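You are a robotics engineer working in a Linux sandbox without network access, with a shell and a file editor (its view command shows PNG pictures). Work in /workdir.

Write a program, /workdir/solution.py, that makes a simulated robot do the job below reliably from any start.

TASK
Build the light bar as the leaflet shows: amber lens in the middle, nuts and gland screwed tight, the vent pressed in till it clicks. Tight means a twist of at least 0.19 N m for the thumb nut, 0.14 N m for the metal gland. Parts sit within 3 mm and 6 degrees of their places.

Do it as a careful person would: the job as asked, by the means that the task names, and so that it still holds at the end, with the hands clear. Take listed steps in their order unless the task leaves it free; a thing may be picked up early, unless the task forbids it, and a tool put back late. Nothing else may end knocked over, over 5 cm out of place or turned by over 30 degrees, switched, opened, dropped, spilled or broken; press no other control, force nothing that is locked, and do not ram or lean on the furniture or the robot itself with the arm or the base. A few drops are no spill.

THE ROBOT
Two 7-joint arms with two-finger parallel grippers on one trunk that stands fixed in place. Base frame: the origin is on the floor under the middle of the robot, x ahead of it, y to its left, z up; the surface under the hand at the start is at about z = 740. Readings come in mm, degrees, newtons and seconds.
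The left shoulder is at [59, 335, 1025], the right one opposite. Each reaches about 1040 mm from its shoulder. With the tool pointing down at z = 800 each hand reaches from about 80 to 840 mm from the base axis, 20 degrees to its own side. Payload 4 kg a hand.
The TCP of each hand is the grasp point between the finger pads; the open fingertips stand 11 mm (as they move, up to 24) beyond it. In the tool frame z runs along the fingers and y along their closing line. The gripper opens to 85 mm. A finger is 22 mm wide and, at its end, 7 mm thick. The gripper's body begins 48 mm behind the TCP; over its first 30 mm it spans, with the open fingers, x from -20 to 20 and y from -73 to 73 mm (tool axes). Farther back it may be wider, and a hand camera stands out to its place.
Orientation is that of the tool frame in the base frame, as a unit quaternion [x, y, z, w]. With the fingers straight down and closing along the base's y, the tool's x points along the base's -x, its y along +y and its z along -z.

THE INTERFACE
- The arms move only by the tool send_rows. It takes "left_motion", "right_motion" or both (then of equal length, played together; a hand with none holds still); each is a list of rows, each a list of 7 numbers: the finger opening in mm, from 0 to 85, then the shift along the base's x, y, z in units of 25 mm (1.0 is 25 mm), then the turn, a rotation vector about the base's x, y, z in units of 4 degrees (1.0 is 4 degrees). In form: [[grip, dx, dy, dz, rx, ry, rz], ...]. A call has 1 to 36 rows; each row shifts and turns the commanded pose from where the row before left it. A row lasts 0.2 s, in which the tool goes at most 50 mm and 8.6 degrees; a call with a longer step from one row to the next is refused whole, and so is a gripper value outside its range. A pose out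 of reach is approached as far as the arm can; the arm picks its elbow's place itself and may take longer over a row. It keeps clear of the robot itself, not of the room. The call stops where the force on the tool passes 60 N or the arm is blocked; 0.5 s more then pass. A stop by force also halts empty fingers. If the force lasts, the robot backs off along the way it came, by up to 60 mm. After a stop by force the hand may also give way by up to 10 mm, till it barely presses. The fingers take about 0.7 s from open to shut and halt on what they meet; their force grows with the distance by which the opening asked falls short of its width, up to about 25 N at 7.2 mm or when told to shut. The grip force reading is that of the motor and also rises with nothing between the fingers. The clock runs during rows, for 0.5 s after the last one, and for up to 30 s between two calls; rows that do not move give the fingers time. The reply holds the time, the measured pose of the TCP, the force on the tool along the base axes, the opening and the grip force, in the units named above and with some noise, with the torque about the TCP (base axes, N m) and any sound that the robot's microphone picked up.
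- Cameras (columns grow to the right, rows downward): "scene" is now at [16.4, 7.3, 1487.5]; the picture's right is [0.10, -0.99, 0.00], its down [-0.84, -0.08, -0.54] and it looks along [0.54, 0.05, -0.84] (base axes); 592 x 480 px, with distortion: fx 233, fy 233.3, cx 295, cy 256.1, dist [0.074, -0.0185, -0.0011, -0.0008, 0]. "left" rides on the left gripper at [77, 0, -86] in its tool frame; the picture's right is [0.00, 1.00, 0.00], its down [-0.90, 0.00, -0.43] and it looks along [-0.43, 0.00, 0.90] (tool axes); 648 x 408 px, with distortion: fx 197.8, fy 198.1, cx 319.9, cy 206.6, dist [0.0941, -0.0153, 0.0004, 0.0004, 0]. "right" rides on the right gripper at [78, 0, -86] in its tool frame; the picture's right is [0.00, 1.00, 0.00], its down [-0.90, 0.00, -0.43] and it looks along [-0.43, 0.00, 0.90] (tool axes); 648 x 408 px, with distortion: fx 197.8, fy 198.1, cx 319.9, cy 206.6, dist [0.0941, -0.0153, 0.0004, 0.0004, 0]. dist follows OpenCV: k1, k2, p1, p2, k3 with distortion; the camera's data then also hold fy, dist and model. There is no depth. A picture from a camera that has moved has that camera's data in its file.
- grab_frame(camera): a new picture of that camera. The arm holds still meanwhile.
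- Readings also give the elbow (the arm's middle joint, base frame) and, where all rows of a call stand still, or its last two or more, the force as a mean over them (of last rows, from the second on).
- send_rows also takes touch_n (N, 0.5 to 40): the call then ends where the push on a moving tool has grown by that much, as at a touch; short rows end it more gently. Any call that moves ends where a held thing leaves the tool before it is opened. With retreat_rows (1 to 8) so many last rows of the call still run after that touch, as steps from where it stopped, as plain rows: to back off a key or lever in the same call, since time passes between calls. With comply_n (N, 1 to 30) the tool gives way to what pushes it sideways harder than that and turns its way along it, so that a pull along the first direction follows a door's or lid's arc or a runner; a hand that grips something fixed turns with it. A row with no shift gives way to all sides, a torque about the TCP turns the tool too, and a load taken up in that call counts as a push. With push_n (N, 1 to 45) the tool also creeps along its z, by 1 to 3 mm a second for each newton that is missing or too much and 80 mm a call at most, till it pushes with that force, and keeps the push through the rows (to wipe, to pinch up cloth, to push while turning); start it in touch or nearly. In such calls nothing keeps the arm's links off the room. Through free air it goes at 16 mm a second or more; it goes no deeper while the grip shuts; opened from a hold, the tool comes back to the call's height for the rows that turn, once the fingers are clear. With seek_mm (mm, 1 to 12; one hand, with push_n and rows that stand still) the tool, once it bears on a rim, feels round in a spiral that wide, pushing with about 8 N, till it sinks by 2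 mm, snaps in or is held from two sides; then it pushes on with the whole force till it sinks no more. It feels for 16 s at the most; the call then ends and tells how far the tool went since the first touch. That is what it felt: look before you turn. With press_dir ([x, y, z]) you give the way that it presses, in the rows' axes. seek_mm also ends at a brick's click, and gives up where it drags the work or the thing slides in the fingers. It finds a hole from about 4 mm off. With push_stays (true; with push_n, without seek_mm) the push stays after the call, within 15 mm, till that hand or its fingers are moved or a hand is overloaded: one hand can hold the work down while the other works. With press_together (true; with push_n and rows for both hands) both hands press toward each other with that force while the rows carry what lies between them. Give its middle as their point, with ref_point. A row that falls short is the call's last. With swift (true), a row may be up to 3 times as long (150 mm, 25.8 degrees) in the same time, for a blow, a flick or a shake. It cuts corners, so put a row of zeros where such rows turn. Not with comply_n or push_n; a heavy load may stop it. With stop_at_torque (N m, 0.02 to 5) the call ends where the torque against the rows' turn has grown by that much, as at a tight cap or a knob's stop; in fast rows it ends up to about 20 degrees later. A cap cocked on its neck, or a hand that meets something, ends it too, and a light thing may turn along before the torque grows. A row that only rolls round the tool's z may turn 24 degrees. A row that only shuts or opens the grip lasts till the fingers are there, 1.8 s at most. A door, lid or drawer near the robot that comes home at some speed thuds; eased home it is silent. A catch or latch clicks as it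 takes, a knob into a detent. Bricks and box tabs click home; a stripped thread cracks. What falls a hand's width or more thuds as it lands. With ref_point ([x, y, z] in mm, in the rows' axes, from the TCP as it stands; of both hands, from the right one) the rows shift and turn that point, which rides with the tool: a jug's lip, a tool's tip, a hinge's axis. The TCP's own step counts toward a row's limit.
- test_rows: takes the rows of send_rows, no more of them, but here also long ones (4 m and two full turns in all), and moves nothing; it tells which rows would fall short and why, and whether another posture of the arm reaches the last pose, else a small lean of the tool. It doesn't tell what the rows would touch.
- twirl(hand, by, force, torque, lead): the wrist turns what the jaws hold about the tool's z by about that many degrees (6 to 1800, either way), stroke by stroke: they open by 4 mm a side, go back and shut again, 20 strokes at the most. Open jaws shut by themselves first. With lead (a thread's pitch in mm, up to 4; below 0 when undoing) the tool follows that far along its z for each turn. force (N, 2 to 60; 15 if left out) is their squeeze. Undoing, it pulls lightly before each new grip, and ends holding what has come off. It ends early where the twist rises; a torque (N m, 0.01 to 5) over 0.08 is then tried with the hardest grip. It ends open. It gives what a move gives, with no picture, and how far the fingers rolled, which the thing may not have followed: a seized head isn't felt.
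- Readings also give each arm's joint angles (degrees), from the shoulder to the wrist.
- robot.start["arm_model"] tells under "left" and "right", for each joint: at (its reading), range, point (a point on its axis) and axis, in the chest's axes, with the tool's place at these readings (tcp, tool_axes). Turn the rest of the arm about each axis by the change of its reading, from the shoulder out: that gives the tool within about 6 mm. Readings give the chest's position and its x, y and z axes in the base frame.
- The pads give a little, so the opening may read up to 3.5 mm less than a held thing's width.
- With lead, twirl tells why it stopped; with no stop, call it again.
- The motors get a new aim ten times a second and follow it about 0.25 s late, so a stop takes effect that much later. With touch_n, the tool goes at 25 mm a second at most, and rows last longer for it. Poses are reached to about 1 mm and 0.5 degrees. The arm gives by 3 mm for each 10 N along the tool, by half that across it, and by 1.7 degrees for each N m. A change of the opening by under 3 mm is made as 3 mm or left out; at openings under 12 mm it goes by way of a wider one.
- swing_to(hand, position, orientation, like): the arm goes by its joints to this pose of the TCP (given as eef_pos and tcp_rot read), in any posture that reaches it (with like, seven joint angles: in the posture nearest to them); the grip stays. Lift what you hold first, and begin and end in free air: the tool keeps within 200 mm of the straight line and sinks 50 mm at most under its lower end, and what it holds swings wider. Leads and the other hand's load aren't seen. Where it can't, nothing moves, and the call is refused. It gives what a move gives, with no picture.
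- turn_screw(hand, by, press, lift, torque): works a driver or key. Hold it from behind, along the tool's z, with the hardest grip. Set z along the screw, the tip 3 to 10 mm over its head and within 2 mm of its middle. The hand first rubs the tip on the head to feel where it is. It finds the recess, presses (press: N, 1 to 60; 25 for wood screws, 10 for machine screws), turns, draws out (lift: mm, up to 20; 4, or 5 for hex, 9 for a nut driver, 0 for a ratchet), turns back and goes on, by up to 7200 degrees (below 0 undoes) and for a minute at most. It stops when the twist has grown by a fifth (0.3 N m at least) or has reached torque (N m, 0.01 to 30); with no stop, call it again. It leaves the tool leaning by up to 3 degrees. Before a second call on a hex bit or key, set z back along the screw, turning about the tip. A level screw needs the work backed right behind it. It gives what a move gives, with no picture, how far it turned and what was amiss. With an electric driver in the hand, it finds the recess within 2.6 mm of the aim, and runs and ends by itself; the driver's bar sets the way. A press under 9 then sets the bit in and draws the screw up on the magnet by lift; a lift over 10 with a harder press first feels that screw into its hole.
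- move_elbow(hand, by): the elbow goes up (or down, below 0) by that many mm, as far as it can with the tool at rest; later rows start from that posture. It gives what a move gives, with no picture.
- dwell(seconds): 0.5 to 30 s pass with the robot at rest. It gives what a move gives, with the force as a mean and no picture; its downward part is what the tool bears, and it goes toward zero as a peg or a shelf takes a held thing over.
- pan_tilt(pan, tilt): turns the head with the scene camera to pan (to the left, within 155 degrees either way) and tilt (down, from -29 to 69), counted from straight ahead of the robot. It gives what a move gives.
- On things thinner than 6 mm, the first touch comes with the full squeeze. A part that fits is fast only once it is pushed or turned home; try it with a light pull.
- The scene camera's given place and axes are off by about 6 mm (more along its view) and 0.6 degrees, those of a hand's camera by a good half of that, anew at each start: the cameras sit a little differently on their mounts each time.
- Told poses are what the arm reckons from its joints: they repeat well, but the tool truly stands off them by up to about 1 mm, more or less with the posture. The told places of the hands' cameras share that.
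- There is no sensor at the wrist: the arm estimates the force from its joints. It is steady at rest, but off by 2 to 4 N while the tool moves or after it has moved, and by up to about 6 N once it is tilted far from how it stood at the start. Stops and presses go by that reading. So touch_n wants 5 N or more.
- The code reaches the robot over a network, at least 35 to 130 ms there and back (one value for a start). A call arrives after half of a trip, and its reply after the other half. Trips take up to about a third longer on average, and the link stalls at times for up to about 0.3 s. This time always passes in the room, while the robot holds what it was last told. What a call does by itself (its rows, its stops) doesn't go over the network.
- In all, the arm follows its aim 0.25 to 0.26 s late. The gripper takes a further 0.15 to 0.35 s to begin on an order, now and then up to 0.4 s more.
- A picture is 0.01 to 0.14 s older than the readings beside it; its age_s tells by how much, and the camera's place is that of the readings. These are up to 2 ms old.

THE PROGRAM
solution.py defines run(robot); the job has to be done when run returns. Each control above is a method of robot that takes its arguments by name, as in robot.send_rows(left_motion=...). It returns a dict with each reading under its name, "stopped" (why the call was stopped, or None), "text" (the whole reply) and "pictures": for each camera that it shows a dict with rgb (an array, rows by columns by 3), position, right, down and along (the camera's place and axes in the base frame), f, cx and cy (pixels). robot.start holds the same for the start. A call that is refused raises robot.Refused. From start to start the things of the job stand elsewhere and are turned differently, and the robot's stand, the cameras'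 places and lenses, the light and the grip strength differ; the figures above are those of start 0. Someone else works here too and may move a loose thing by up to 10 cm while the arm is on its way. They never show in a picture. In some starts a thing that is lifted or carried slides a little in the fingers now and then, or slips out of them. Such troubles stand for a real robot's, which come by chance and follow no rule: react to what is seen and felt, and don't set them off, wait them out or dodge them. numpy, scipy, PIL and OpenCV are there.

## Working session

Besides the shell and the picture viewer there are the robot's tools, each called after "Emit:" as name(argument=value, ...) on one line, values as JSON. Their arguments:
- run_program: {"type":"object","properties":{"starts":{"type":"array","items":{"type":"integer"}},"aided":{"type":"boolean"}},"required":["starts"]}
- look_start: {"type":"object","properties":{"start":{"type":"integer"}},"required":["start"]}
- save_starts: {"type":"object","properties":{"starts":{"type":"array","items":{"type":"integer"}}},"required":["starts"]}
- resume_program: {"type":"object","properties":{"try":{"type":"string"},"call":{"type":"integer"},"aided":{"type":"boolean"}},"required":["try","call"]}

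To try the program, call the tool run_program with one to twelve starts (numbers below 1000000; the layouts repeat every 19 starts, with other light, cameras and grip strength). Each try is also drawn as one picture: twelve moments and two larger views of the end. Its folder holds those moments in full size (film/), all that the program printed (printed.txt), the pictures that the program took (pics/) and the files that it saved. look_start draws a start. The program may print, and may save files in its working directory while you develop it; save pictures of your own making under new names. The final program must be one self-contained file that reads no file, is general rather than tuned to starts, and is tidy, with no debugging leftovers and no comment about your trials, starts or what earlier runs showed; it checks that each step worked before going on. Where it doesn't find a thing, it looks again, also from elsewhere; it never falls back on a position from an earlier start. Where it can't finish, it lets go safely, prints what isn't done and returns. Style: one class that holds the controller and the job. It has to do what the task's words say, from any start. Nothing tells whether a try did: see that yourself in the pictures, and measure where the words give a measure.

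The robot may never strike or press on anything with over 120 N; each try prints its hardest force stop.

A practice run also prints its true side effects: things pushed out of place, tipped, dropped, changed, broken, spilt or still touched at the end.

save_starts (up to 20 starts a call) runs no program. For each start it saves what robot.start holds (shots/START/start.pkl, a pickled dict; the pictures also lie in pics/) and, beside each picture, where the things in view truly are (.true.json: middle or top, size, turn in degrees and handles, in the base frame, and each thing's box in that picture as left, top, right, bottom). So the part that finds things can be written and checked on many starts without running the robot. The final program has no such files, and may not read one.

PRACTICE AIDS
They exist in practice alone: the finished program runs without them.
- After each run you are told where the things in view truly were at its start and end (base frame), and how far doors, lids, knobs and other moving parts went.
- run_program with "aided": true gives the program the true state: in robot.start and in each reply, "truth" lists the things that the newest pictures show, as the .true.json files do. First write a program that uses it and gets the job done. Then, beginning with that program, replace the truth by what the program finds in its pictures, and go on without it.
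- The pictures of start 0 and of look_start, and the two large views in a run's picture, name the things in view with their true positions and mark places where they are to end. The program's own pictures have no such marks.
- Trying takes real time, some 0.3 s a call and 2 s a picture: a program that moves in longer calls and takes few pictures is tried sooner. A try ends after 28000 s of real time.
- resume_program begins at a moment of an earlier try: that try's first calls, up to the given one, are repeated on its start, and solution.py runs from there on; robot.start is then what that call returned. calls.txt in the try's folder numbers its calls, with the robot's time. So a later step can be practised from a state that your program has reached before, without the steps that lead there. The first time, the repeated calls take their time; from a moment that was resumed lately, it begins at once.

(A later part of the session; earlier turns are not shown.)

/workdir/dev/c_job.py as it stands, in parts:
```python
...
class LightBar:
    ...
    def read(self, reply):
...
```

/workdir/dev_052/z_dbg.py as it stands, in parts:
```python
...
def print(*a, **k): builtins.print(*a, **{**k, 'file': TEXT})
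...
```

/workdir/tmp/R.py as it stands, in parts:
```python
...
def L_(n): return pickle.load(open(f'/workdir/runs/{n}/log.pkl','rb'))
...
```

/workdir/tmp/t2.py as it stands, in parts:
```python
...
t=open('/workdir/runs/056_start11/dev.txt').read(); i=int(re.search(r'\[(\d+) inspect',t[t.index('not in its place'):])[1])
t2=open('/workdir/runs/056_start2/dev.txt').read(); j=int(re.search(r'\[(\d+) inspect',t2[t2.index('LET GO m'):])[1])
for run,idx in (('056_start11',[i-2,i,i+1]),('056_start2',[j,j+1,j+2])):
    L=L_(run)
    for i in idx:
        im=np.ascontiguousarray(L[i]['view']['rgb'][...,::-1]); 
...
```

```bash
cd /workdir; sed -n 420,800p dev/c_job.py
```

```text
    def locate(self, hand, step):
        """Measures the base afresh; returns where a place on it is, and the picture."""
        base, edges, view = self.long['base'], KINDS['base'].edges, self.overlook(hand, step)
        cover = next((kind for kind in ('hood', 'gasket') if kind in self.done), None)
        if cover:
            plate, outline, free = edges[0], KINDS[cover].edges[0], edges[0].points[:, 0] > 115
            edges = [Item(**{**vars(plate), 'points': plate.points[free], 'normals': plate.normals[free]}), *edges[1:],
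                     Item(**{**vars(outline), 'points': outline.points + (COVER, 0, PLATE + 4 * (cover == 'hood'))})]
        starts = (base.pos * FLAT + UP * hand.table + shift * base.rot[:, 0] for shift in (0, 10, -10, 20, -20))
        fits = (fit(view, edges, start, base.rot, (6, 6, .3, 0, 0, 3), (6, 3, 1.5)) for start in starts)
        found = next(fits)
        if found.share < .75:
            found = max(found, *fits, key=lambda each: each.share)
        print('   base', hand.name, found.pos.round(1), round(found.yaw, 2), round(found.share, 2), found.hits)  #dbg
        if found.share < .5:
            self.remember(base.pos, 'base')
            self.find('base')
            raise Setback('the base is not where it was')
        self.long['base'] = Item(kind='base', **vars(found))
        return found.pos + found.rot @ step.at, view

    def shows(self, hand, step, height):
        """Whether the outline of a part is seen in its place; a nut also has to hide its bright stud."""
        base, spec, view = self.long['base'], KINDS[step.kind], self.overlook(hand, step, height)
        foot, slack = base.pos + base.rot @ step.at, (2, 2, 0, 0, 0, 3 * bool(spec.period))
        found = fit(view, spec.edges[:1], foot, base.rot, slack, (2, 1.5))
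        print('   confirm', (found.pos - foot)[:2].round(1), round(found.share, 2))  #dbg
        if step.kind == 'nut':
            return found.share > .45 - self.leeway and brightest(view, foot, 3) < -.15
        return found.share > (.3 if step.kind == 'cup' else .6)

    def calibrate(self, hand):
        """Finds how the camera sits on its mount, and the table's height, from views all round the gasket."""
        gasket = self.long.get('gasket') or self.find('gasket')
        hand.mount, fits = np.zeros(6), []
        for turn, height, lean in ((110, 260, 0), (110, 190, 20), (55, 190, -12), (0, 190, 0), (0, 270, 25),
                                   (-55, 190, -12), (-110, 190, 20), (-110, 260, 0)):
            view = self.peer(hand, gasket.pos, height, bearing(gasket.pos - hand.shoulder) + turn, [lean])
            if view and not flipped(hand):
                start, slack = fits[-1] if fits else gasket, (20, 20, 10, 1, 1, 10)
                fits.append(fit(view, KINDS['gasket'].edges, start.pos, rz(start.yaw), slack, (14, 7, 3, 1.5)))

        def errors(x):
            return np.concatenate([misfit(edge, x[6:9], rz(x[9]), remount(edge.view, x)) + x[10]
                                   for each in fits for edge in each.found] + [x[:6] / [10, 10, 10, 1, 1, 1]])

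        good = len(fits) > 3 and min(each.share for each in fits) > .7
        if good:
            answer = least_squares(errors, np.r_[np.zeros(6), fits[0].pos, fits[0].yaw, 0], loss='cauchy', f_scale=.5)
            print('   calibrate', hand.name, answer.x.round(2), np.percentile(abs(answer.fun), [50, 90]).round(2))  #dbg
            good = np.percentile(abs(answer.fun), 90) < 1.4
        if not good:
            self.long.pop('gasket', None)
            raise Setback(f'the views of the {hand.name} camera do not agree')
        hand.mount, hand.table = answer.x[:6], answer.x[8] - RACK
        self.long['gasket'] = Item(kind='gasket', pos=answer.x[6:9], yaw=answer.x[9])
        self.remember(answer.x[6:9], 'gasket')

    # Planning

    def seating(self, hand, load, step):
        """The easier of the two yaws that a held part can be seated at, with the strain of it."""
        base = self.long['base']
        return min((strain(hand, *setting(load, base.pos + base.rot @ step.at, yaw)), yaw)
                   for yaw in base.yaw + step.yaw + np.array([0, 180]))

    def seated(self, hand, step):
        """A part as it sits in its place, and the easier of the two grasps that put it there."""
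        base = self.long['base']
        thing = Item(kind=step.kind, pos=base.pos + base.rot @ step.at, yaw=base.yaw)
        grasps = [holding(hand, thing, base.yaw + step.yaw + turn) for turn in (0, 180)]
        return thing, min(grasps, key=lambda grasp: strain(hand, grasp.pos, grasp.rot))

    def grasps(self, thing, step, first=None):
        """The ways to take a thing, best first; ready marks those that need no new grip for what comes next."""
        maps, spec, options = self.heights(thing), KINDS[thing.kind], []
        spacing = 15 if not spec.period else 90 if thing.kind in ('driver', 'module') else 180
        yaws = thing.yaw + np.arange(0, 360, spacing)
        leans = [0] if thing.kind == 'gasket' else [-30] * (thing.kind in FALLEN) + [-15, 0, 15, 30, 45]
        tilts = [0, 6, -6, 12, -12] if thing.kind == 'hood' else [0]
        for hand, yaw, lean, tilt in itertools.product(self.hands, yaws, leans, tilts):
            grasp = holding(hand, thing, yaw, lean, tilt)
            cost = strain(hand, grasp.pos, grasp.rot)
            if cost == np.inf:
                continue
            square = not spec.period or abs(wrap(yaw - thing.yaw, 180)) < 45
            upright = not tilt and 0 <= lean <= (0 if step.kind in ('nut', 'gland', 'vent') else 15)
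            after = self.seating(hand, grasp.load, step)[0] if square and upright else np.inf
            if thing.kind in FALLEN:
                after = np.inf if grasp.load.kind == thing.kind else 0
            cost += sum(4 + 8 * (np.linalg.norm(angles(old.rot @ grasp.rot.T)) < 25)
                        for old in self.failed_grasps if old.hand is hand and gap(old.pos, grasp.pos) < 40)
            cost += 60 * abs(grasp.rot[:, 1] @ getattr(thing, 'slope', grasp.rot[:, 2]))
            grasp.ready = after < np.inf
            grasp.cost = (cost + min(after, 16) + clash(hand, maps, grasp.pos, grasp.rot, grasp.opening)
                          + abs(lean) * (.3 if grasp.ready else .1) + abs(tilt) + (hand is not first))
            options.append(grasp)
        return sorted(options, key=lambda grasp: grasp.cost)

    def spare_spot(self, hand, step):
        """A free spot and a yaw from where the held thing can be taken for what comes next; else where it came from."""
        load, base, maps, options = hand.load, self.long['base'], self.heights(), []
        room = 2 * ndimage.distance_transform_edt(maps[0] == 0)
        length, width, _ = KINDS[load.kind].size
        spine = np.linspace(width - length, length - width, 7)[:, None] / 2
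        for spot in GROUND[::12, ::12][room[::12, ::12] > width / 2 + 25] + UP * hand.table:
            for yaw in np.arange(0, 360, 30.):
                pos, rot = setting(load, spot, yaw)
                cost = strain(hand, pos, rot)
                space = cells(room, spot + spine * rz(yaw)[:, 0]).min() - width / 2
                if cost < np.inf and space > 25:
                    cost += gap(spot, hand.pos) / 150 + max(0, 60 - space) / 8
                    cost += min(max(0, gap(spot, other.shoulder) - 640, 360 - gap(spot, other.shoulder)) / 5
                                + 50 * (gap(base.pos + base.rot @ step.at, other.shoulder) > 710)
                                for other in self.hands)
                    options.append((cost, spot, yaw))
        for _, spot, yaw in sorted(options, key=lambda option: option[0]):
            if clash(hand, maps, *setting(load, spot, yaw), load.width + 14) < 1:
                ways = self.grasps(Item(kind=load.kind, pos=spot, yaw=yaw), step, hand)
                if ways and ways[0].ready and self.can_go(hand, *self.route(hand, *setting(load, spot, yaw))):
                    return spot, yaw
        return load.origin

    # Handling

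    def take(self, thing, grasp):
        """Grips a thing and lifts it; False, and it is left there, if a light pull shows it to be on its thread."""
        hand, pos, rot, load = grasp.hand, grasp.pos, grasp.rot, grasp.load
        hand.opening = grasp.opening
        self.remember(thing.pos)
        self.failed_grasps.append(grasp)
        self.go(hand, *self.route(hand, pos - rot[:, 2] * (40 if thing.kind == 'gasket' else 35), rot), hold=2)
        free = hand.force
        if standing_free(thing) and not self.on_base(thing.pos):
            now = measure(self.look(hand), thing)
            print('   hover', (now.pos - thing.pos).round(1), round(now.yaw - thing.yaw, 1), round(now.share, 2))  #dbg
            if gap(now.pos, thing.pos) > 6 or now.share < KINDS[thing.kind].share / 2:
                raise Setback(f'the {thing.kind} has moved')
        if thing.kind == 'gasket':
            self.go(hand, (pos + UP * 18, rot), trim=1, hold=2)
            self.go(hand, (pos + UP * 15, rot), trim=.7, hold=2)
            self.go(hand, (pos, rot), trim=.5, step=1.5, hold=1, touch_n=7)
        else:
            self.go(hand, (pos - rot[:, 2] * 3, rot), trim=1, hold=1, touch_n=9)
            self.go(hand, (pos, rot), trim=.7, hold=1)
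        self.grip(hand, load.width - (14 if part_of(thing.kind) in WAISTS else 10))
        load.at = load.at + rot.T @ (pos - hand.pos) * (1, 0, 1)
        print('   took', thing.kind, 'err', (rot.T @ (hand.pos - pos)).round(1), 'width', hand.width)  #dbg
        if abs(hand.width - load.width) > 6:
            self.release(hand)
            raise Setback(f'the {thing.kind} is not between the fingers')
        self.failed_grasps.pop()
        hand.load, load.origin = load, (thing.pos, bearing(rot @ load.rot[:, 0]))
        load.view = self.look(hand)
        if thing.kind == 'nut':
            load.at += hand.rot.T @ offset(load.view, NUT_TOP, hand.pos + hand.rot @ load.at)
        self.leads = [lead for lead in self.leads if gap(lead.pos, thing.pos) > 25]
        self.long.pop(thing.kind, None)
        if thing.kind == 'hood':
            self.ground[beyond(thing, GROUND) < 5] = 1
        if thing.kind in THREADS and self.on_base(thing.pos):
            self.go(hand, (pos + UP * 6, rot), hold=2)
            print('   pull', round(free - hand.force, 1))  #dbg
            if free - hand.force > 4:
                self.go(hand, (pos, rot), hold=1)
                self.release(hand)
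                return False
        self.go(hand, (pos + UP * 25, rot), step=12, hold=1)
        self.check_load(hand)
        return True

    def check_load(self, hand):
        if hand.width < hand.load.width - 6:
            raise Setback(f'the {hand.load.kind} has slipped out')

    def release(self, hand):
        width, hand.load = hand.width, None
        self.grip(hand, min(85, width + 9))
        pos, rot, _ = hand.aim
        self.go(hand, (pos - rot[:, 2] * 30 + UP * 5, rot), step=12)

    def set_aside(self, hand, step):
        """Puts the held thing down on free table; returns where."""
        spot, yaw = self.spare_spot(hand, step)
        self.peer(hand, spot, 235, heading(setting(hand.load, spot, yaw)[1]))
        spot, yaw = self.spare_spot(hand, step)
        pos, rot = setting(hand.load, spot, yaw)
        print('   aside', spot.round(), yaw, round(heading(rot)))  #dbg
        self.go(hand, *self.route(hand, pos + UP * 25, rot), hold=1)
        self.check_load(hand)
        with contextlib.suppress(Setback):
            self.sink(hand, pos, rot, 8)
        print('   set down at', (hand.pos - pos).round(1))  #dbg
        thing = Item(kind=hand.load.kind, pos=spot, yaw=yaw)
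        self.remember(spot)
        self.release(hand)
        return thing

    def fetch(self, step):
        """Gets a part into a hand in the grip that it is seated with; returns that hand."""
        thing = self.find(step.kind)
        hand = self.nearest_hand(thing.pos)
        for _ in range(10):
            for grasp in self.grasps(thing, step, hand)[:25]:
                if self.can_go(grasp.hand, *self.route(grasp.hand, grasp.pos, grasp.rot)):
                    break
                self.failed_grasps.append(grasp)
            else:
                raise Setback(f'the {step.kind} is out of reach')
            print('   grasp', grasp.hand.name, round(heading(grasp.rot)), 'z', grasp.rot[:, 2].round(2), grasp.ready, round(grasp.cost, 1))  #dbg
            if grasp.hand is hand:
                self.take(thing, grasp)
                if grasp.ready and standing_free(thing):
                    return hand
                thing = self.set_aside(hand, step)
                hand = self.grasps(thing, step, hand)[0].hand
            else:
                hand = grasp.hand
            thing = self.inspect(hand, thing)
            if not thing:
                raise Setback(f'the {step.kind} is not where it was seen')
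        raise Setback(f'the {step.kind} could not be taken')

    def place(self, hand, step):
        """Seats the held part; where it rides on its pins or studs, it is lifted and tried a little to the side."""
        load, self.snapped = hand.load, False
        foot, view = self.locate(hand, step)
        load.drop, yaw = slippage(view, load), self.seating(hand, load, step)[1]
        self.go(hand, *self.route(hand, *setting(load, foot + UP * (step.rim + 14), yaw)), hold=2)
        print('   drop', load.drop, end='')  #dbg
        view = self.look(hand)
        load.drop = slippage(view, load)
        print(' drop', load.drop)  #dbg
        self.check_load(hand)
        if step.kind == 'nut':
            foot = foot + offset(view, STUD, foot)
        if step.kind == 'nut' and not self.retries and INJECT and RNG.uniform() < INJECT:  #dbg
            miss = rz(RNG.uniform(0, 360))[:, 0] * RNG.uniform(1.5, 3.2); foot = foot + miss; print('   inject', miss)  #dbg
        pos, rot = setting(load, foot, yaw)
        for nudge in NUDGES:
            height = self.sink(hand, pos + rot[:, :2] @ nudge * FLAT, rot, step.rim)
            print('   seat', nudge, round(height, 1), 'err', (hand.pos - pos).round(1), angles(hand.rot @ rot.T).round(1), round(hand.force, 1))  #dbg
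            if -3.5 < height < min(3.5, step.rim / 2) + load.under:
                self.release(hand)
                self.confirm(hand, step)
                return
            self.go(hand, (pos + UP * (max(height, step.rim) + 9), rot))
            if height > step.rim + 3:
                break
        self.remember(foot)
        raise Setback(f'the {step.kind} does not go into its place')

    def confirm(self, hand, step):
        """Checks that a part that was let go over its place sits there; one that is stuck askew is taken off again."""
        if not any(self.shows(hand, step, height) for height in (235, 190)):
            thing, grasp = self.seated(hand, step)
            self.remember(thing.pos)
            if step.kind in ('driver', 'module', 'gasket') or self.take(thing, grasp):
                raise Setback(f'the {step.kind} is not in its place')
        step.hand = hand

    def straddle(self, hand, step):
        """Lowers the open fingers round a part that stands on its thread; returns that pose."""
        _, grasp = self.seated(hand, step)
        pos, rot = grasp.pos, rz(THREADS[step.kind].stroke / 2) @ grasp.rot
        hand.opening = grasp.load.width + 11
        self.go(hand, *self.route(hand, pos + UP * 25, rot), hold=1)
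        self.go(hand, (pos + UP * 3, rot), trim=1, hold=1, touch_n=9)
        self.go(hand, (pos, rot), trim=.7, hold=1)
        return pos, rot

    def screw(self, hand, step):
        """Runs a nut or the gland down its thread, then tightens it till the twist is reached twice in a row."""
        thread, width, stops = THREADS[step.kind], WAISTS.get(step.kind, KINDS[step.kind].size[1]), 0
        if not step.spun:
            self.straddle(hand, step)
            step.spun, count = True, int(np.ceil(thread.stroke / 20))
            self.send(hand, thread.free * [[opening, 0, 0, 0, 0, 0, way * turn / 4]
                                           for opening, way in ((width - 11, -1), (width + 9, 1))
                                           for turn in [0] + count * [thread.stroke / count]])
            self.locate(hand, step)
        pos, rot = self.straddle(hand, step)
        for _ in range(thread.free + 10):
            reply = self.read(self.robot.twirl(hand=hand.name, by=thread.stroke, force=30, torque=thread.twist,
                                               lead=thread.pitch))
            self.resync(hand)
            hand.opening = hand.width
            print('   twirl', round(self.clock), (hand.pos - pos).round(1), hand.width, [l for l in reply['text'].split('\n') if l.startswith(('fingers', 'strokes', 'stopped'))])  #dbg
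            if hand.width < width:
                step.hand, step.spun = None, False
                raise Setback(f'the {step.kind} is not on its thread')
            stops = stops + 1 if 'torque asked' in (reply['stopped'] or '') else 0
            if stops == 2:
                return
            self.go(hand, (pos, rot), hold=1)
        raise Setback(f'the {step.kind} does not get tight')

    def press(self, hand, step):
        """Presses the vent home with the shut fingers till it clicks."""
        _, grasp = self.seated(hand, step)
        pos, rot = grasp.pos + UP * (KINDS['vent'].size[2] - TIPS['vent']), grasp.rot
        hand.opening = 0.
        self.go(hand, *self.route(hand, pos + UP * 25, rot), hold=1)
        self.go(hand, (pos + UP * 9, rot), trim=1, hold=2)
        free = hand.force
        for height in np.arange(7., -34, -2.):
            if self.snapped or hand.force - free > 50:
                break
            self.go(hand, (pos + UP * height, rot), hold=2, give=40)
            print('   press', height, (hand.pos - pos).round(1), round(hand.force - free, 1))  #dbg
        self.go(hand, (pos + UP * 30, rot))
        if not self.snapped:
            raise Setback('the vent has not clicked')

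    # The job

    def find_base(self):
        for _ in range(6):
            self.survey()
        self.find('base')

    def build(self, step):
        if not step.hand:
            self.place(self.fetch(step), step)
        elif 'hood' in self.done:
            self.locate(step.hand, step)
        if step.kind in THREADS:
            self.screw(step.hand, step)
        elif step.kind == 'vent':
            self.press(step.hand, step)

    def recover(self):
        """Leaves the hands empty and clear after a setback; a part that slipped out may have dropped into its place."""
        for hand in self.hands:
            if hand.load and hand.width > hand.load.width - 6:
                self.set_aside(hand, self.todo[0])
            elif hand.load:
                spot = hand.pos
                self.remember(spot)
                self.release(hand)
                if self.on_base(spot):
                    self.confirm(hand, self.todo[0])

    def attempt(self, action, *args):
        self.failed_grasps = []
        for self.retries in range(10):
            self.leeway = min(.06 * self.retries, .2)
            try:
                if self.retries:
                    self.recover()
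                action(*args)
                return True
            except (Setback, self.robot.Refused) as why:
                print('Setback:', why)
        return False

    def run(self):
        going = (all(self.attempt(action, hand) for action in (self.park, self.calibrate) for hand in self.hands)
                 and self.attempt(self.find_base))
        while going and self.todo:
            print('STEP', self.todo[0].kind, self.todo[0].at[:2], round(self.clock))  #dbg
            going = self.attempt(self.build, self.todo[0])
            if going:
                self.done.append(self.todo.pop(0).kind)
        self.final()  #dbg
        self.attempt(self.recover)
        for hand in self.hands:
            self.attempt(self.park, hand)
        print('Not done: ' + ', '.join(step.kind for step in self.todo) if self.todo else 'The light bar is built.')


def run(robot):
    LightBar(robot).run()
```

```bash
cd /workdir; cat dev/a_geo.py; cat tmp/ed.py tmp/sum.sh tmp/R.py tmp/P.py; cat dev/z_dbg.py
```

```text
"""Builds the light bar: driver, LED modules, cups, lenses, gasket, hood, thumb nuts, gland and vent, in that order.

Everything is found with the hand cameras, which are first calibrated on the gasket. Each part is measured from close
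above, taken, lowered onto its place by touch and checked there. Lengths are in mm and angles in degrees.
"""
import contextlib
import itertools
from types import SimpleNamespace as Item

import cv2
import numpy as np
from scipy import ndimage
from scipy.optimize import least_squares
from scipy.spatial.transform import Rotation

UP = np.array([0., 0., 1.])
FLAT = np.array([1., 1., 0.])
CAMERA_AT = np.array([77., 0., -86.])
WRIST_AT = np.array([0., 0., -309.5])
UPPER_ARM, FOREARM = 421., 315.
SHOULDERS = {'left': np.array([59., 335., 1025.]), 'right': np.array([59., -335., 1025.])}
# The joint angles of either arm when it is parked at the side with its elbow up.
POSTURE = [-33., 13., 0., 100., 0., 66., 33.]


# Geometry

def spin(vector):
    return Rotation.from_rotvec(np.radians(vector)).as_matrix()


def rz(degrees):
    return spin(UP * degrees)


def angles(matrix):
    return np.degrees(Rotation.from_matrix(matrix).as_rotvec())


def wrap(angle, period=360.):
    return (angle + period / 2) % period - period / 2


def bearing(vector):
    return np.degrees(np.arctan2(vector[1], vector[0]))


def gap(a, b):
    return np.hypot(a[0] - b[0], a[1] - b[1])


def tool(yaw, lean=0., tilt=0.):
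    """Fingers down, camera on the side that yaw points to. lean swings the fingers toward that side, tilt across it."""
    return rz(yaw) @ np.diag([1., -1., -1.]) @ spin([0, lean, 0]) @ spin([tilt, 0, 0])


def heading(rot):
    return bearing(np.cross(UP, rot[:, 1]))


def tip_reach(opening):
    """How far the fingertips stand beyond the TCP."""
    return np.sqrt(57.15 ** 2 - (opening / 2 - 5) ** 2) - 32.3


# Cameras and edge models

def camera_axes(picture):
    u, _, vt = np.linalg.svd(np.array([picture['right'], picture['down'], picture['along']]))
    return u @ vt


def project(view, points):
    local = (np.asarray(points, float) - view.pos) @ view.rot.T
    depth = np.maximum(local[..., 2], 1e-3)
    x, y = local[..., 0] / depth, local[..., 1] / depth
    r2 = x * x + y * y
    k1, k2, p1, p2, k3 = view.dist
    gain = 1 + r2 * (k1 + r2 * (k2 + r2 * k3))
    pixels = np.stack([view.f * (x * gain + 2 * p1 * x * y + p2 * (r2 + 2 * x * x)) + view.cx,
                       view.fy * (y * gain + p1 * (r2 + 2 * y * y) + 2 * p2 * x * y) + view.cy], -1)
    pixels[(depth < 1) | (r2 > 3.6)] = -1e4
    return pixels


def remount(view, error):
    """The view as seen from a camera that is shifted and turned on its mount."""
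    return Item(**{**vars(view), 'pos': view.pos + view.rot.T @ error[:3], 'rot': spin(error[3:6]).T @ view.rot})


def blot(view, corners):
    """The pixels that a convex body covers."""
    mask = np.zeros(view.rgb.shape[:2], np.uint8)
    pixels = project(view, np.linspace(corners[:, None], corners[None], 13).reshape(-1, 3))
    cv2.fillConvexPoly(mask, cv2.convexHull(pixels[pixels[:, 0] > -1e3].astype(np.int32)), 1)
    return cv2.dilate(mask, np.ones((5, 5), np.uint8)) > 0


def finger_mask(view, hand):
    """The pixels that the gripper covers."""
    half, tip = hand.width / 2, tip_reach(hand.width)
    links = [[(11, half, tip), (11, half + 8, tip), (11, half, tip - 38), (11, half + 8, tip - 38)],
             [(11, half + 12, tip - 33), (13, half + 31, tip - 46), (13, half + 31, tip - 56),
              (20, half + 2, tip - 42)],
             [(20, half + 2, tip - 42), (20, half + 13, tip - 42), (20, 7, -66), (20, 22, -66)],
             [(13, half + 31, tip - 46), (13, half + 15, tip - 46), (13, 40, -72), (13, 70, -72), (13, 76, -50)],
             [(22, 0, -52), (22, 24, -52), (30, 0, -68), (30, 30, -68)]]
    bodies = [np.array([(a * x, side * y, z) for x, y, z in link for a in (1, -1)])
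              for link in links for side in (1, -1)]
    return np.any([blot(view, hand.pos + corners @ hand.rot.T) for corners in bodies], 0)


def ring(radius, z, tint, at=(0, 0), wall=0):
    """A round edge. tint weighs the colours so that they rise outward; wall is 1 or -1 if one hangs out- or inside."""
    phase = np.linspace(0, 2 * np.pi, max(20, int(radius * 3)), endpoint=False)
    out = np.c_[np.cos(phase), np.sin(phase), 0 * phase]
    return Item(points=np.array([*at, z]) + radius * out, normals=out, tint=tint, wall=wall)


def frame(length, width, z, tint, corner=3., step=2., wall=0, at=(0, 0)):
    """A rectangular edge, like ring."""
    points, normals = [], []
    for axis, (half, side) in enumerate(((length / 2, width / 2), (width / 2, length / 2))):
        along = np.linspace(corner - side, side - corner, max(3, int(2 * (side - corner) / step)))
        for sign in (1, -1):
            out = np.eye(3)[axis] * sign
            points.append(np.array([*at, z]) + half * out + along[:, None] * np.eye(3)[1 - axis])
            normals.append(np.tile(out, (len(along), 1)))
    return Item(points=np.vstack(points), normals=np.vstack(normals), tint=tint, wall=wall)


def find_edges(view, edge, pos, rot, reach):
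    """Looks across a model edge for the colour step that belongs to it."""
    points, normals = edge.points @ rot.T + pos, edge.normals @ rot.T
    pixels = project(view, points)
    along = project(view, points + .1 * np.cross(rot[:, 2], normals)) - pixels
    across = along[:, ::-1] * [1, -1] / (np.linalg.norm(along, axis=1, keepdims=True) + 1e-12)
    across *= np.sign(np.sum((project(view, points + .1 * normals) - pixels) * across, 1))[:, None]
    steps = np.arange(-reach - 2, reach + 2.01, .25)
    where = (pixels[:, None] + across[:, None] * steps[None, :, None]).astype(np.float32)
    colours = cv2.remap(view.rgb, where[..., 0], where[..., 1], cv2.INTER_CUBIC, borderMode=cv2.BORDER_REPLICATE)
    slopes = ndimage.gaussian_filter1d(colours, 3., axis=1, order=1, mode='nearest') * 4
    slope = np.linalg.norm(slopes, axis=2) / 1.7 if edge.tint is None else slopes @ np.array(edge.tint, float)
    best = np.argmax(slope[:, 8:-8], 1) + 8
    before, peak, after = (slope[np.arange(len(best)), best + k] for k in (-1, 0, 1))
    shift = steps[best] + .125 * np.clip((before - after) / np.minimum(before - 2 * peak + after, -1e-9), -2, 2)
    size = np.array(view.rgb.shape[1::-1])
    spot = np.clip(pixels, 0, size - 1).astype(int)
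    seen = np.all((pixels > 5) & (pixels < size - 6), 1) & ~view.hidden[spot[:, 1], spot[:, 0]]
    seen &= np.sum((view.pos - points) * normals, 1) * edge.wall < 6
    good = seen & (peak > 3) & (peak >= np.maximum(before, after))
    return Item(view=view, points=edge.points[good], pixels=(pixels + across * shift[:, None])[good],
                across=across[good], tried=seen.sum())


def misfit(found, pos, rot, view=None):
    return np.sum((project(view or found.view, found.points @ rot.T + pos) - found.pixels) * found.across, 1)


def fit(view, model, pos, rot, slack, reaches=(4, 2, 1.5)):
    """Fits a model's edges to a view. slack: how far it may stand from pos and rot, along and about its own axes."""
    slack, pos, x = np.maximum(slack, .01), np.array(pos, float), np.zeros(6)

    def pose(x):
        return pos + rot @ x[:3], rot @ spin(x[3:])

    def errors(x):
        place = pose(x)
        return np.concatenate([misfit(edge, *place) for edge in found])

    def softened(x):
        error = errors(x) / scale
        return np.r_[scale * np.sign(error) * np.sqrt(np.log1p(error ** 2)), x / slack]

    for reach in reaches:
        found, scale = [find_edges(view, edge, *pose(x), reach) for edge in model], max(.5, reach / 4)
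        x = least_squares(softened, x, x_scale=np.minimum(slack, 1), max_nfev=25, xtol=1e-4, ftol=1e-4).x
    hits = np.sum(np.abs(errors(x)) < .8)
    pos, rot = pose(x)
    return Item(pos=pos, rot=rot, yaw=bearing(rot[:, 0]), found=found, hits=hits,
                share=hits / max(1, sum(edge.tried for edge in found)))


def disc(size):
    return cv2.getStructuringElement(cv2.MORPH_ELLIPSE, (size, size))


def sample(view, points):
    """The colours that a view shows at a grid of points, and where it shows any."""
    where = project(view, points).astype(np.float32)
    return (cv2.remap(view.rgb, where[..., 0], where[..., 1], cv2.INTER_LINEAR),
            cv2.remap((~view.hidden).astype(np.uint8), where[..., 0], where[..., 1], cv2.INTER_NEAREST) > 0)


def rectify(view, middle, half, res):
    """The picture as it lies on the level plane through middle; rows run along x and columns along y."""
    x, y = (np.arange(-int(h / res), int(h / res) + 1) * res for h in half)
    points = np.asarray(middle) + np.stack(np.broadcast_arrays(x[:, None], y[None], 0.), -1)
    return *sample(view, points), points
def edit(path, pairs):
    s=open(path).read()
    for a,b in pairs:
        assert s.count(a)==1,(s.count(a),a)
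        s=s.replace(a,b)
    open(path,'w').write(s)
def between(path,a,b):
    s=open(path).read(); i=s.index(a); return s[i:s.index(b,i)] if b else s[i:]
A,B,C='/workdir/dev/a_geo.py','/workdir/dev/b_see.py','/workdir/dev/c_job.py'
#!/bin/bash
# usage: sum.sh RUNNO
for d in $(ls -d /workdir/runs/$1_start* | sort -t t -k3 -n); do echo "== $(basename $d)"; awk '/^STEP/{k=$2} /drop/{ if ($0 !~ /drop 0.0 .* drop 0.0/) print "  "k, $0} /seat \(/{ if ($0 !~ /seat \(0, 0\)/) print "  "k,$0} /heard|FINAL|unflip |Error|Not done|short \[/{print "  "k,$0} /Setback:/{sub(/.*Setback:/,"!"); print "  "k, $0}' $d/dev.txt | tr -s ' ' | cut -c1-${2:-130} | uniq -c | sed 's/^ *1 //' ; done
import pickle,glob,sys,types,numpy as np,cv2
from D import mont
np.set_printoptions(suppress=True, linewidth=200, precision=2, legacy='1.25')
G=types.ModuleType('G'); exec(''.join(open('/workdir/dev/'+f).read() for f in('a_geo.py','b_see.py','c_job.py')),G.__dict__)
def log(n): return pickle.load(open(glob.glob(f'/workdir/runs/{n}*')[0]+'/log.pkl','rb'))
def hand(e):
    h=G.Item(**e['hand']); h.load=h.load and G.Item(**h.load); return h
def view(e,load=False):
    v=G.Item(**e['view']); v.rgb=v.rgb.astype(np.float32); h=hand(e)
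    if not hasattr(v,'tool_pos'):
        v.pos=v.pos-np.array([-.19,-.88,-.56] if h.name=='left' else [-.68,.98,-.13]); v.tool_pos,v.tool_rot=h.pos,h.rot
    v.hidden=v.fingers=G.finger_mask(v,h); G.balance(v,h.table); return v
def L_(n): return pickle.load(open(f'/workdir/runs/{n}/log.pkl','rb'))
def strip(L,idx,mid,half,res,out='/workdir/tmp/a.png',n=8):
    ims=[]
    for i in idx:
        v=view(L[i]); img,valid,p=G.rectify(v,np.array(mid,float),half,res)
        if valid.mean()<.6: continue
        im=np.ascontiguousarray(np.clip(img*valid[...,None],0,255)[::-1,::-1,::-1]).astype(np.uint8)
        cv2.putText(im,f"{i} {L[i]['tag'][:8]} {L[i]['kind']}",(3,12),0,.4,(0,255,0),1); ims.append(im)
    while len(ims)%n: ims.append(0*ims[0])
    cv2.imwrite(out,np.vstack([np.hstack(ims[j:j+n]) for j in range(0,len(ims),n)]))
from R import *
import json
from PIL import Image
def pic(run,name,mount=np.zeros(6),width=85,table=740,load=None):
    p=f'/workdir/runs/{run}/pics/{name}'; j=json.load(open(p+'.json')); rgb=np.array(Image.open(p+'.png').convert('RGB'))
    axes=G.camera_axes(j)
    T=np.array([[0,1,0],[-.9,0,-.43],[-.43,0,.9]]); T/=np.linalg.norm(T,axis=1,keepdims=True)
    rot=axes.T@T; pos=np.array(j['position'])-rot@G.CAMERA_AT
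    v=G.remount(G.Item(rgb=rgb.astype(np.float32),pos=np.array(j['position']),rot=axes,tool_pos=pos,tool_rot=rot,**{k:j[k] for k in('f','fy','cx','cy','dist')}),mount)
    v.hidden=v.fingers=G.finger_mask(v,G.Item(pos=pos,rot=rot,width=width))
    if load: v.hidden=v.hidden|G.blot(v,pos+(np.array([[x,y,z] for x in(-16,16) for y in(-16,16) for z in(32,0)]))@rot.T)
    G.balance(v,table); return v
def calib(run,names,g):
    fits=[]
    for n in names:
        v=pic(run,n); s=fits[-1] if fits else g
        fits.append(G.fit(v,G.KINDS['gasket'].edges,s.pos,G.rz(s.yaw),(20,20,10,1,1,10),(14,7,3,1.5)))
    def errors(x):
        return np.concatenate([G.misfit(e,x[6:9],G.rz(x[9]),G.remount(e.view,x))+x[10] for f in fits for e in f.found]+[x[:6]/[10,10,10,1,1,1]])
    return G.least_squares(errors,np.r_[np.zeros(6),fits[0].pos,fits[0].yaw,0],loss='cauchy',f_scale=.5).x
def base_edges(cover='hood'):
    edges=G.KINDS['base'].edges
    plate,outline,free=edges[0],G.KINDS[cover].edges[0],edges[0].points[:,0]>115
    return [G.Item(**{**vars(plate),'points':plate.points[free],'normals':plate.normals[free]}),*edges[1:],G.Item(**{**vars(outline),'points':outline.points+(G.COVER,0,G.PLATE+4*(cover=='hood'))})]
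def draw(v,f,edges,z=3):
    im=cv2.resize(np.clip(v.rgb[...,::-1]*1.2,0,255).astype(np.uint8),None,fx=z,fy=z,interpolation=cv2.INTER_CUBIC)
    for e in edges:
        for p in G.project(v,e.points@f.rot.T+f.pos): cv2.circle(im,tuple(np.int32((p+.5)*z)),1,(0,255,0),-1)
    for e in f.found:
        for p in e.pixels: cv2.circle(im,tuple(np.int32((p+.5)*z)),1,(0,0,255),-1)
    return im


import pickle, sys, traceback
np.set_printoptions(suppress=True, linewidth=200, precision=2, legacy='1.25')
LOG = []
import builtins, io
TEXT = io.StringIO()
def print(*a, **k): builtins.print(*a, **{**k, 'file': TEXT})
def keep(self, hand, view, rgb):
    f = sys._getframe(2); tag = f.f_code.co_name
    if tag == 'peer': tag = f.f_back.f_code.co_name
    if tag == 'overlook': tag = f.f_back.f_back.f_code.co_name
    if tag == 'take': tag += ':held' if hand.load else ':hover'
    print(f'   [{len(LOG)} {tag}]', end='')
    LOG.append(dict(tag=tag, kind=self.todo[0].kind if self.todo else '', step=self.todo[0].at if self.todo else None, cam=hand.name,
                    view={**vars(view), 'rgb': rgb, 'hidden': None, 'fingers': None},
                    hand={**vars(hand), 'load': hand.load and {k: v for k, v in vars(hand.load).items() if k != 'view'}}, clock=self.clock,
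                    base=(lambda b: b and (b.pos, b.yaw))(self.long.get('base')), truth=self.reply.get('truth')))
LightBar.keep = keep
def final(self):
    try:
        h = self.hands[1]; b = self.long['base']
        if not h.load and not self.todo:
            self.robot.pan_tilt(pan=150, tilt=-20); self.robot.grab_frame(camera='scene'); self.park(self.hands[0]); self.robot.grab_frame(camera='left')
            self.peer(h, b.pos + b.rot @ [156, 0, 0], 210, b.yaw, (45, 35, 25))
            print('FINAL', round(self.clock), [(t['name'][-6:], t['centre'], t['tilt']) for t in self.reply.get('truth') or [] if 'gland' in t['name'] or 'vent' in t['name']])
            self.robot.pan_tilt(pan=-25, tilt=57)
    except Exception as e: print(e)
LightBar.final = final
def run(robot):
    try:
        job = LightBar(robot)
        global RNG; RNG = np.random.default_rng(int(abs(robot.start['left_eef_pos'][0]) * 10))
        if ONLY: job.todo = [s for s in job.todo if s.kind in ONLY]
        job.run()
    except Exception: print(traceback.format_exc())
    finally:
        pickle.dump(LOG, open('log.pkl', 'wb')); open('dev.txt', 'w').write(TEXT.getvalue())
        builtins.print(TEXT.getvalue().count('Setback:'), 'setbacks;', TEXT.getvalue().strip().split('\n')[-1][-100:])
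ONLY = ()
INJECT = 0
```

```bash
cd /workdir; ls runs | tail -12; grep -n -E "inspect|Setback|STEP|heard|took|grasp" runs/056_start11/dev.txt | tail -50 | cut -c1-220; ls -t tmp/*.py | head -8
```

```text
054_start12
054_start5
054_start9
055_start10
055_start14
055_start16
055_start18
055_start3
055_start7
056_start11
056_start2
056_start6
200:   inspect left module [852. 502. 740.] [] []
201:   [161 inspect]   inspect right module [ 293. -535.  739.] [] []
202:   inspect left module [833. 563. 740.] [] []
205:   [162 inspect]   inspect left module [432.  90. 739.] ['standing module', 'standing module', 'upturned module'] []
206:   [163 inspect]   inspect left module [291. 560. 740.] ['standing module'] []
207:   [164 inspect]   inspect left module [480. 760. 740.] ['standing module', 'upturned module'] []
208:   [165 inspect]   inspect left module [487. 733. 740.] ['standing module', 'upturned module', 'upturned module'] []
209:   inspect left module [898. 252. 740.] [] []
210:   inspect left module [837. 525. 740.] [] []
211:   inspect left module [820.  61. 740.] [] []
212:   inspect right module [ 815. -139.  739.] [] []
213:   [166 inspect]   inspect left module [291. 608. 740.] [] []
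214:   inspect left module [702.  60. 739.] [] []
215:   [167 inspect]   inspect left module [286. 226. 740.] ['upturned module'] []
216:   inspect right module [ 722. -660.  739.] [] []
217:   inspect right module [ 668. -658.  739.] [] []
218:   [168 inspect]   inspect left module [289. 487. 740.] [] []
219:   [169 inspect]   inspect right module [ 420. -659.  739.] ['upturned module'] []
220:   [170 inspect]   inspect right module [ 453. -659.  739.] ['upturned module'] []
221:   [171 inspect]   inspect right module [ 485. -659.  739.] ['upturned module'] []
222:   [172 inspect]   inspect right module [ 293. -572.  739.] [] []
223:   [173 inspect]   inspect right module [ 517. -659.  739.] ['upturned module'] []
224:   [174 inspect]   inspect right module [ 561. -661.  739.] [] []
225:   [175 inspect]   inspect right module [ 587. -661.  739.] [] []
226:   [176 inspect]   inspect right module [ 613. -661.  739.] ['upturned module'] []
227:   inspect right module [ 922. -659.  739.] [] []
228:   [177 inspect]   inspect left module [289. 394. 740.] ['upturned module'] []
229:   [178 inspect]   inspect left module [289. 424. 740.] [] []
230:   [179 inspect]   inspect left module [289. 461. 740.] [] []
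231:   [180 inspect]   inspect left module [455. 763. 740.] ['standing module', 'upturned module'] []
232:   inspect right module [670. -93. 739.] [] []
233:   inspect right module [670. -65. 739.] [] []
234:   inspect left module [633.  71. 739.] [] []
235:   [181 inspect]   inspect right module [ 282. -488.  739.] ['upturned module'] []
236:   inspect left module [959. 214. 740.] [] []
237:   inspect right module [1020. -360.  739.] [] []
238:   inspect left module [688.  10. 739.] [] []
239:   inspect left module [646.  19. 739.] [] []
240:   inspect right module [1020. -329.  739.] [] []
241:   [182 inspect]   inspect left module [415. 753. 740.] ['upturned module', 'upturned module', 'upturned module', 'upturned module'] []
242:   inspect right module [695. -22. 739.] [] []
243:   inspect left module [1020.  262.  740.] [] []
244:   [183 survey]   [184 inspect]   inspect left module [788. 248. 740.] ['standing module'] []
245:   inspect left module [837. 484. 740.] [] []
246:   [185 survey]   [186 survey]   inspect right module [ 696. -663.  739.] [] []
247:   [187 survey]   [188 inspect]   inspect left module [598. 150. 739.] ['standing module', 'upturned module'] []
248:   [189 survey]   inspect right module [653.  -7. 739.] [] []
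249:   inspect left module [630.  88. 739.] [] []
250:   inspect left module [643.  34. 739.] [] []
251:   inspect left module [682.  36. 739.] [] []
tmp/t2.py
tmp/t1.py
tmp/confirms.py
tmp/final_052.py
tmp/e1.py
tmp/t7.py
tmp/t6.py
tmp/t5.py
```

```bash
cd /workdir; cat tmp/t2.py; echo ----; cat tmp/t1.py; echo ---; sed -n 1,140p runs/056_start11/dev.txt | grep -n -E "inspect|Setback|STEP|heard|took|grasp|aside" | cut -c1-230 | tail -70; ls runs/056_start11; cat dev/z_flip.py
```

```text
from R import *
import re
ims=[]
t=open('/workdir/runs/056_start11/dev.txt').read(); i=int(re.search(r'\[(\d+) inspect',t[t.index('not in its place'):])[1])
t2=open('/workdir/runs/056_start2/dev.txt').read(); j=int(re.search(r'\[(\d+) inspect',t2[t2.index('LET GO m'):])[1])
for run,idx in (('056_start11',[i-2,i,i+1]),('056_start2',[j,j+1,j+2])):
    L=L_(run)
    for i in idx:
        im=np.ascontiguousarray(L[i]['view']['rgb'][...,::-1]); 
        im=cv2.resize(im[70:330,118:531],(520,327),interpolation=cv2.INTER_CUBIC)
        cv2.putText(im,f"{run} {i} {L[i]['tag']} {L[i]['view']['pos'].round()}",(3,16),0,.55,(0,255,0),2); ims.append(im)
    print([(x['centre'],x['tilt']) for x in L[idx[1]]['truth'] if 'module' in x['name']])
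cv2.imwrite('a.png',np.vstack([np.hstack(ims[j:j+3]) for j in range(0,len(ims),3)]))
----
from R import *
import time,re
for run in ('055_start10',):
    L=L_(run); t=open(f'/workdir/runs/{run}/dev.txt').read()
    idx=[int(re.search(r'\[(\d+) inspect',t[m.end():])[1]) for m in re.finditer(r'LET GO [dm]|held thing left',t)]+([95] if run[-2:]=='10' else [])
    for i in sorted(set(idx)):
        e=L[i]; v=view(e); b=e['base']; job=G.LightBar.__new__(G.LightBar); job.long={'base':G.Item(kind='base',pos=b[0],yaw=b[1],rot=G.rz(b[1]))}
        job.done=[0]*[s.at[0] for s in G.leaflet()].index(e['step'][0])
        t0=time.time(); fs=job.sight(hand(e),v,e['kind'],v.pos,130); th=[(f.kind,G.measured(v,[f],.5)) for f in fs]
        tr=[(x['centre'],x['tilt']) for x in e['truth'] if e['kind'] in x['name'] and G.gap(x['centre'],v.pos)<70]
        print(run[4:],i,[(k[:10],*m[0].pos.round(),round(m[0].share,2),round(np.degrees(np.arccos(getattr(m[0],'slope',G.UP)[2])))) if m else k[:10] for k,m in th],tr,round(time.time()-t0))
---
63:   grasp left -113 z [ 0.  0. -1.] False 201.9
64:   took upturned module err [ 0.8  0.8 -0.3] width 38.1
65:   [60 take:held]   [61 set_aside]   aside [656. 376. 740.] 150.0 -30
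67:   [62 inspect]   inspect left upturned module [656. 376. 740.] ['standing module', 'standing module', 'standing module', 'standing module', 'standing module', 'upturned module', 'upturned module', 'upturned module'] [('upturne
68:   grasp left 60 z [-0.25 -0.43 -0.87] True 12.5
69:   took upturned module err [ 0.2 -0.1 -0. ] width 38.1
70:   [63 take:held]   [64 set_aside]   aside [512. 664. 740.] 120.0 120
72:   [65 inspect]   inspect left standing module [512. 664. 740.] ['standing module', 'standing module', 'upturned module', 'upturned module'] [('standing module', 510.5, 664.8, 740.3, 120.2, 0.94)]
73:   grasp left 120 z [ 0.25 -0.43 -0.87] True 10.1
74:   took standing module err [-0.6  0.3 -0.2] width 38.1
75:   [66 take:held]   [67 set_aside]   no: left [402. 622. 762.] 120 row 3, 4, 5, 6 (row 3: joint 4 at its end (1 is at the shoulder); short by 14.0 mm and 17.0 degrees; another posture of the arm reaches the last pose)
76:   aside [680. 472. 740.] 300.0 -60
78:   [68 inspect]   inspect left module [680. 472. 740.] ['module', 'standing module', 'standing module', 'upturned module', 'upturned module', 'stray module'] [('module', 680.8, 470.9, 740.3, 30.3, 1.0)]
79:   grasp left 30 z [ 0.  0. -1.] True 1.2
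81:   took module err [ 0.4 -0.2 -0.6] width 38.1
86:STEP module [36.8  0. ] 591
87:   [74 survey]   [75 survey]   [76 survey]   [77 inspect]   inspect left module [587. 462. 740.] ['standing module', 'upturned module'] []
88:   [78 inspect]   inspect right module [ 750. -241.  739.] ['standing module', 'upturned module'] []
89:   [79 inspect]   inspect left module [612. 192. 740.] ['standing module', 'upturned module'] []
90:   [80 inspect]   inspect left module [547. 397. 740.] ['standing module', 'standing module', 'upturned module'] []
91:   [81 inspect]   inspect left module [618. 272. 740.] ['standing module', 'upturned module'] []
92:   [82 inspect]   inspect left module [548. 200. 739.] [] []
93:   [83 inspect]   inspect left module [411. 529. 740.] ['standing module', 'standing module', 'upturned module'] []
94:   [84 inspect]   inspect left module [512. 344. 740.] ['standing module', 'standing module', 'upturned module', 'upturned module'] []
95:   inspect right module [ 811. -162.  739.] [] []
96:   inspect left module [788. 250. 740.] [] []
97:   [85 inspect]   inspect right module [ 554. -124.  739.] [] []
98:   inspect right module [ 778. -190.  739.] [] []
99:   [86 survey]   inspect left module [776. 264. 740.] [] []
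100:   [87 survey]   [88 inspect]   inspect left module [644. 280. 740.] ['standing module', 'upturned module'] []
101:   [89 survey]   [90 survey]   inspect left module [803. 241. 740.] [] []
102:   inspect left module [804. 192. 740.] [] []
103:   inspect left module [960. 245. 740.] [] []
104:   [91 inspect]   inspect right module [ 494. -120.  740.] [] []
105:   [92 inspect]   inspect left module [481. 191. 740.] ['upturned module'] []
106:   inspect left module [694.  97. 739.] [] []
107:   inspect left module [848. 546. 740.] [] []
108:   [93 inspect]   inspect right module [ 293. -535.  739.] ['upturned module'] []
109:   [94 inspect]   inspect left module [493. 760. 740.] ['standing module'] []
110:   [95 inspect]   inspect left module [474. 730. 740.] ['standing module', 'upturned module'] []
111:   [96 inspect]   inspect left module [291. 560. 740.] ['standing module'] []
112:   inspect right module [669. -93. 739.] [] []
113:   inspect left module [840. 484. 740.] [] []
114:   inspect right module [656. -42. 739.] [] []
115:   [97 inspect]   inspect left module [290. 228. 740.] ['upturned module'] []
116:   [98 inspect]   inspect left module [429.  90. 740.] [] []
117:   [99 inspect]   inspect left module [484. 119. 740.] ['standing module', 'upturned module', 'upturned module'] []
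118:   inspect left module [818.  66. 740.] [] []
119:   [100 inspect]   inspect left module [458. 763. 740.] ['standing module'] []
120:   inspect right module [ 722. -660.  739.] [] []
121:   inspect left module [860. 244. 740.] [] []
122:   inspect right module [ 816. -140.  739.] [] []
123:   [101 inspect]   inspect left module [542.  78. 740.] ['standing module', 'standing module', 'upturned module'] []
124:   [102 inspect]   inspect right module [546. -22. 740.] ['upturned module', 'upturned module'] []
125:   [103 inspect]   inspect right module [549. -85. 740.] [] []
126:   [104 inspect]   inspect left module [289. 468. 740.] [] []
127:   inspect left module [892. 244. 740.] [] []
128:   [105 inspect]   inspect left module [544.  22. 740.] [] []
129:   [106 inspect]   inspect left module [540. 109. 740.] ['standing module', 'upturned module'] []
130:   [107 inspect]   inspect left module [482. 154. 740.] ['standing module', 'upturned module'] []
131:   inspect left module [701.  56. 739.] [] []
132:   [108 inspect]   inspect left module [486.  38. 740.] ['standing module', 'standing module', 'upturned module'] []
133:   [109 inspect]   inspect left module [289. 382. 740.] ['upturned module'] []
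134:   [110 inspect]   inspect right module [ 425. -659.  739.] [] []
135:   [111 inspect]   inspect right module [ 457. -659.  739.] [] []
136:   [112 inspect]   inspect right module [ 489. -659.  739.] [] []
137:   [113 inspect]   inspect right module [ 293. -575.  739.] [] []
138:   [114 inspect]   inspect right module [ 518. -659.  739.] [] []
139:   [115 inspect]   inspect right module [ 561. -661.  739.] [] []
140:   [116 inspect]   inspect left module [292. 603. 740.] ['standing module'] []
calls.txt
dev.txt
film
film.png
log.pkl
pics
printed.txt
solution.py


def tell(self, hand, what):
    base = self.long['base']
    t = [(((np.array(t['centre']) - base.pos) @ base.rot).round(), t['tilt']) for t in self.robot.grab_frame(camera=hand.name).get('truth') or [] if 'module' in t['name'] and gap(t['centre'], hand.pos) < 90]
    print(what, t)
_find = LightBar.find
def find(self, part):
    thing, step = _find(self, part), self.todo[0]
    if part == 'module' and step.at[0] < -50 and not getattr(step, 'dropped', 0):
        step.dropped, thing.kind = 1, 'upturned module'
    return thing
LightBar.find = find
_place = LightBar.place
def place(self, hand, step):
    if step.kind == 'module' and not getattr(step, 'dropped', 0):
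        step.dropped = 1
        foot, view = self.locate(hand, step)
        pos, rot = setting(hand.load, foot + UP * (step.rim + 14), self.seating(hand, hand.load, step)[1])
        base = self.long['base']
        side = base.rot @ [RNG.uniform(-25, 25), RNG.choice([-1, 1]) * RNG.uniform(46, 56), 0]
        pos = pos * FLAT + side + UP * (hand.table + RNG.uniform(70, 110))
        self.go(hand, *self.route(hand, pos, rot), hold=1)
        self.grip(hand, hand.width + 6); self.send(hand, [[float(hand.opening), 0, 0, 0, 0, 0, 0]] * 3)
        self.grip(hand, hand.load.width - 10)
        tell(self, hand, 'LET GO module')
        raise Setback('LET GO')
    _place(self, hand, step)
LightBar.place = place
_build = LightBar.build
LightBar.build = lambda self, step: step.kind == 'gasket' or _build(self, step)
_survey = LightBar.survey
def survey(self):
    self.surveys = getattr(self, 'surveys', 0) + 1
    if self.surveys > 34: raise RuntimeError('enough')
    _survey(self)
LightBar.survey = survey
ONLY = ('driver', 'module', 'gasket')
```

```bash
cd /workdir/tmp; cat > t1.py <<'EOF'
from R import *
import re,time
L=L_('056_start11'); t=open('/workdir/runs/056_start11/dev.txt').read()
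print(t[t.index('not in its place')-900:t.index('not in its place')+1200])
EOF
python3 t1.py | cut -c1-260; python3 t2.py
```

```text
z [ 0.  0. -1.] False 16.6
   took upturned module err [ 0.3  0.1 -0.6] width 38.1
   [32 take:held]   [33 set_aside]   aside [656. 544. 740.] 240.0 60
   set down at [ 0.2 -0.2 -0.3]
   [34 inspect]   inspect left upturned module [656. 544. 740.] ['module', 'standing module', 'standing module', 'upturned module', 'upturned module', 'stray module'] [('module', 654.9, 545.0, 740.3, 60.6, 1.0)]
   grasp left 61 z [ 0.  0. -1.] True 1.7
   [35 take:hover]   hover [ 1.5 -1.1 -0. ] -0.1 1.0
   took module err [ 0.1  0.1 -0.4] width 38.1
   [36 take:held]   [37 locate]   base left [512.5  44.4 740.1] -86.99 1.0 206
   stop at [482.2  94.7 877.8] 248 28.2
Setback: the left hand was stopped: stopped in row 9 (left hand): the held thing left the tool; the commanded pose is now the measured one
   [38 shows]   confirm [-0.   0.9] 0.0
   [39 shows]   confirm [-0.   0.3] 0.02
Setback: the module is not in its place
   [40 inspect]   inspect left module [482.  95. 878.] ['standing module', 'standing module', 'upturned module'] [('standing module', 435.0, 94.3, 740.3, -6.7, 0.75)]
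   [41 inspect]   inspect left standing module [435.  94. 740.] ['standing module', 'standing module', 'upturned module'] []
   [42 inspect]   inspect left module [510. 102. 764.] ['standing module', 'standing module', 'upturned module', 'upturned module'] []
   [43 inspect]   inspect left module [393. 241. 740.] ['module', 'standing module', 'upturned module', 'upturned module', 'upturned module', 'upturned module', 'upturned module', 'stray module'] [('module', 389.0, 241.4, 740.3, 132.8, 0.99)]
   grasp left -47 z [ 0.  0. -1.] True 1.7
   [44 take:hover]   hover [-0.4  0.3  0. ] 0.0 0.96
   took module err [ 0.5 -0.4  0.3] width 38.1
   [45 take:held]   [46 locate]   base left [512.4  44.3 740.4] -86.98 0.99 205
   drop 0.0   [47 place] drop 0.0
   seat (0, 0) -0.1 err [ 0.3  0.2 -0.1] [ 0.1 -0.4 -0.1] 6.6
   [48 shows]   confirm [-0.1 -0.6] 1.0
STEP module [-10.2   0. ] 311
   [49 inspect]   inspect left module [333. 420. 740.] ['module', 'standing module', 'standing module', 'upturned module', '
[([443.0, 89.0, 755.0], 144), ([331.0, 421.0, 744.0], 0), ([390.0, 240.0, 744.0], 0)]
[([567.0, -49.0, 768.0], 0), ([497.0, -128.0, 744.0], 180), ([469.0, 291.0, 744.0], 0)]
```

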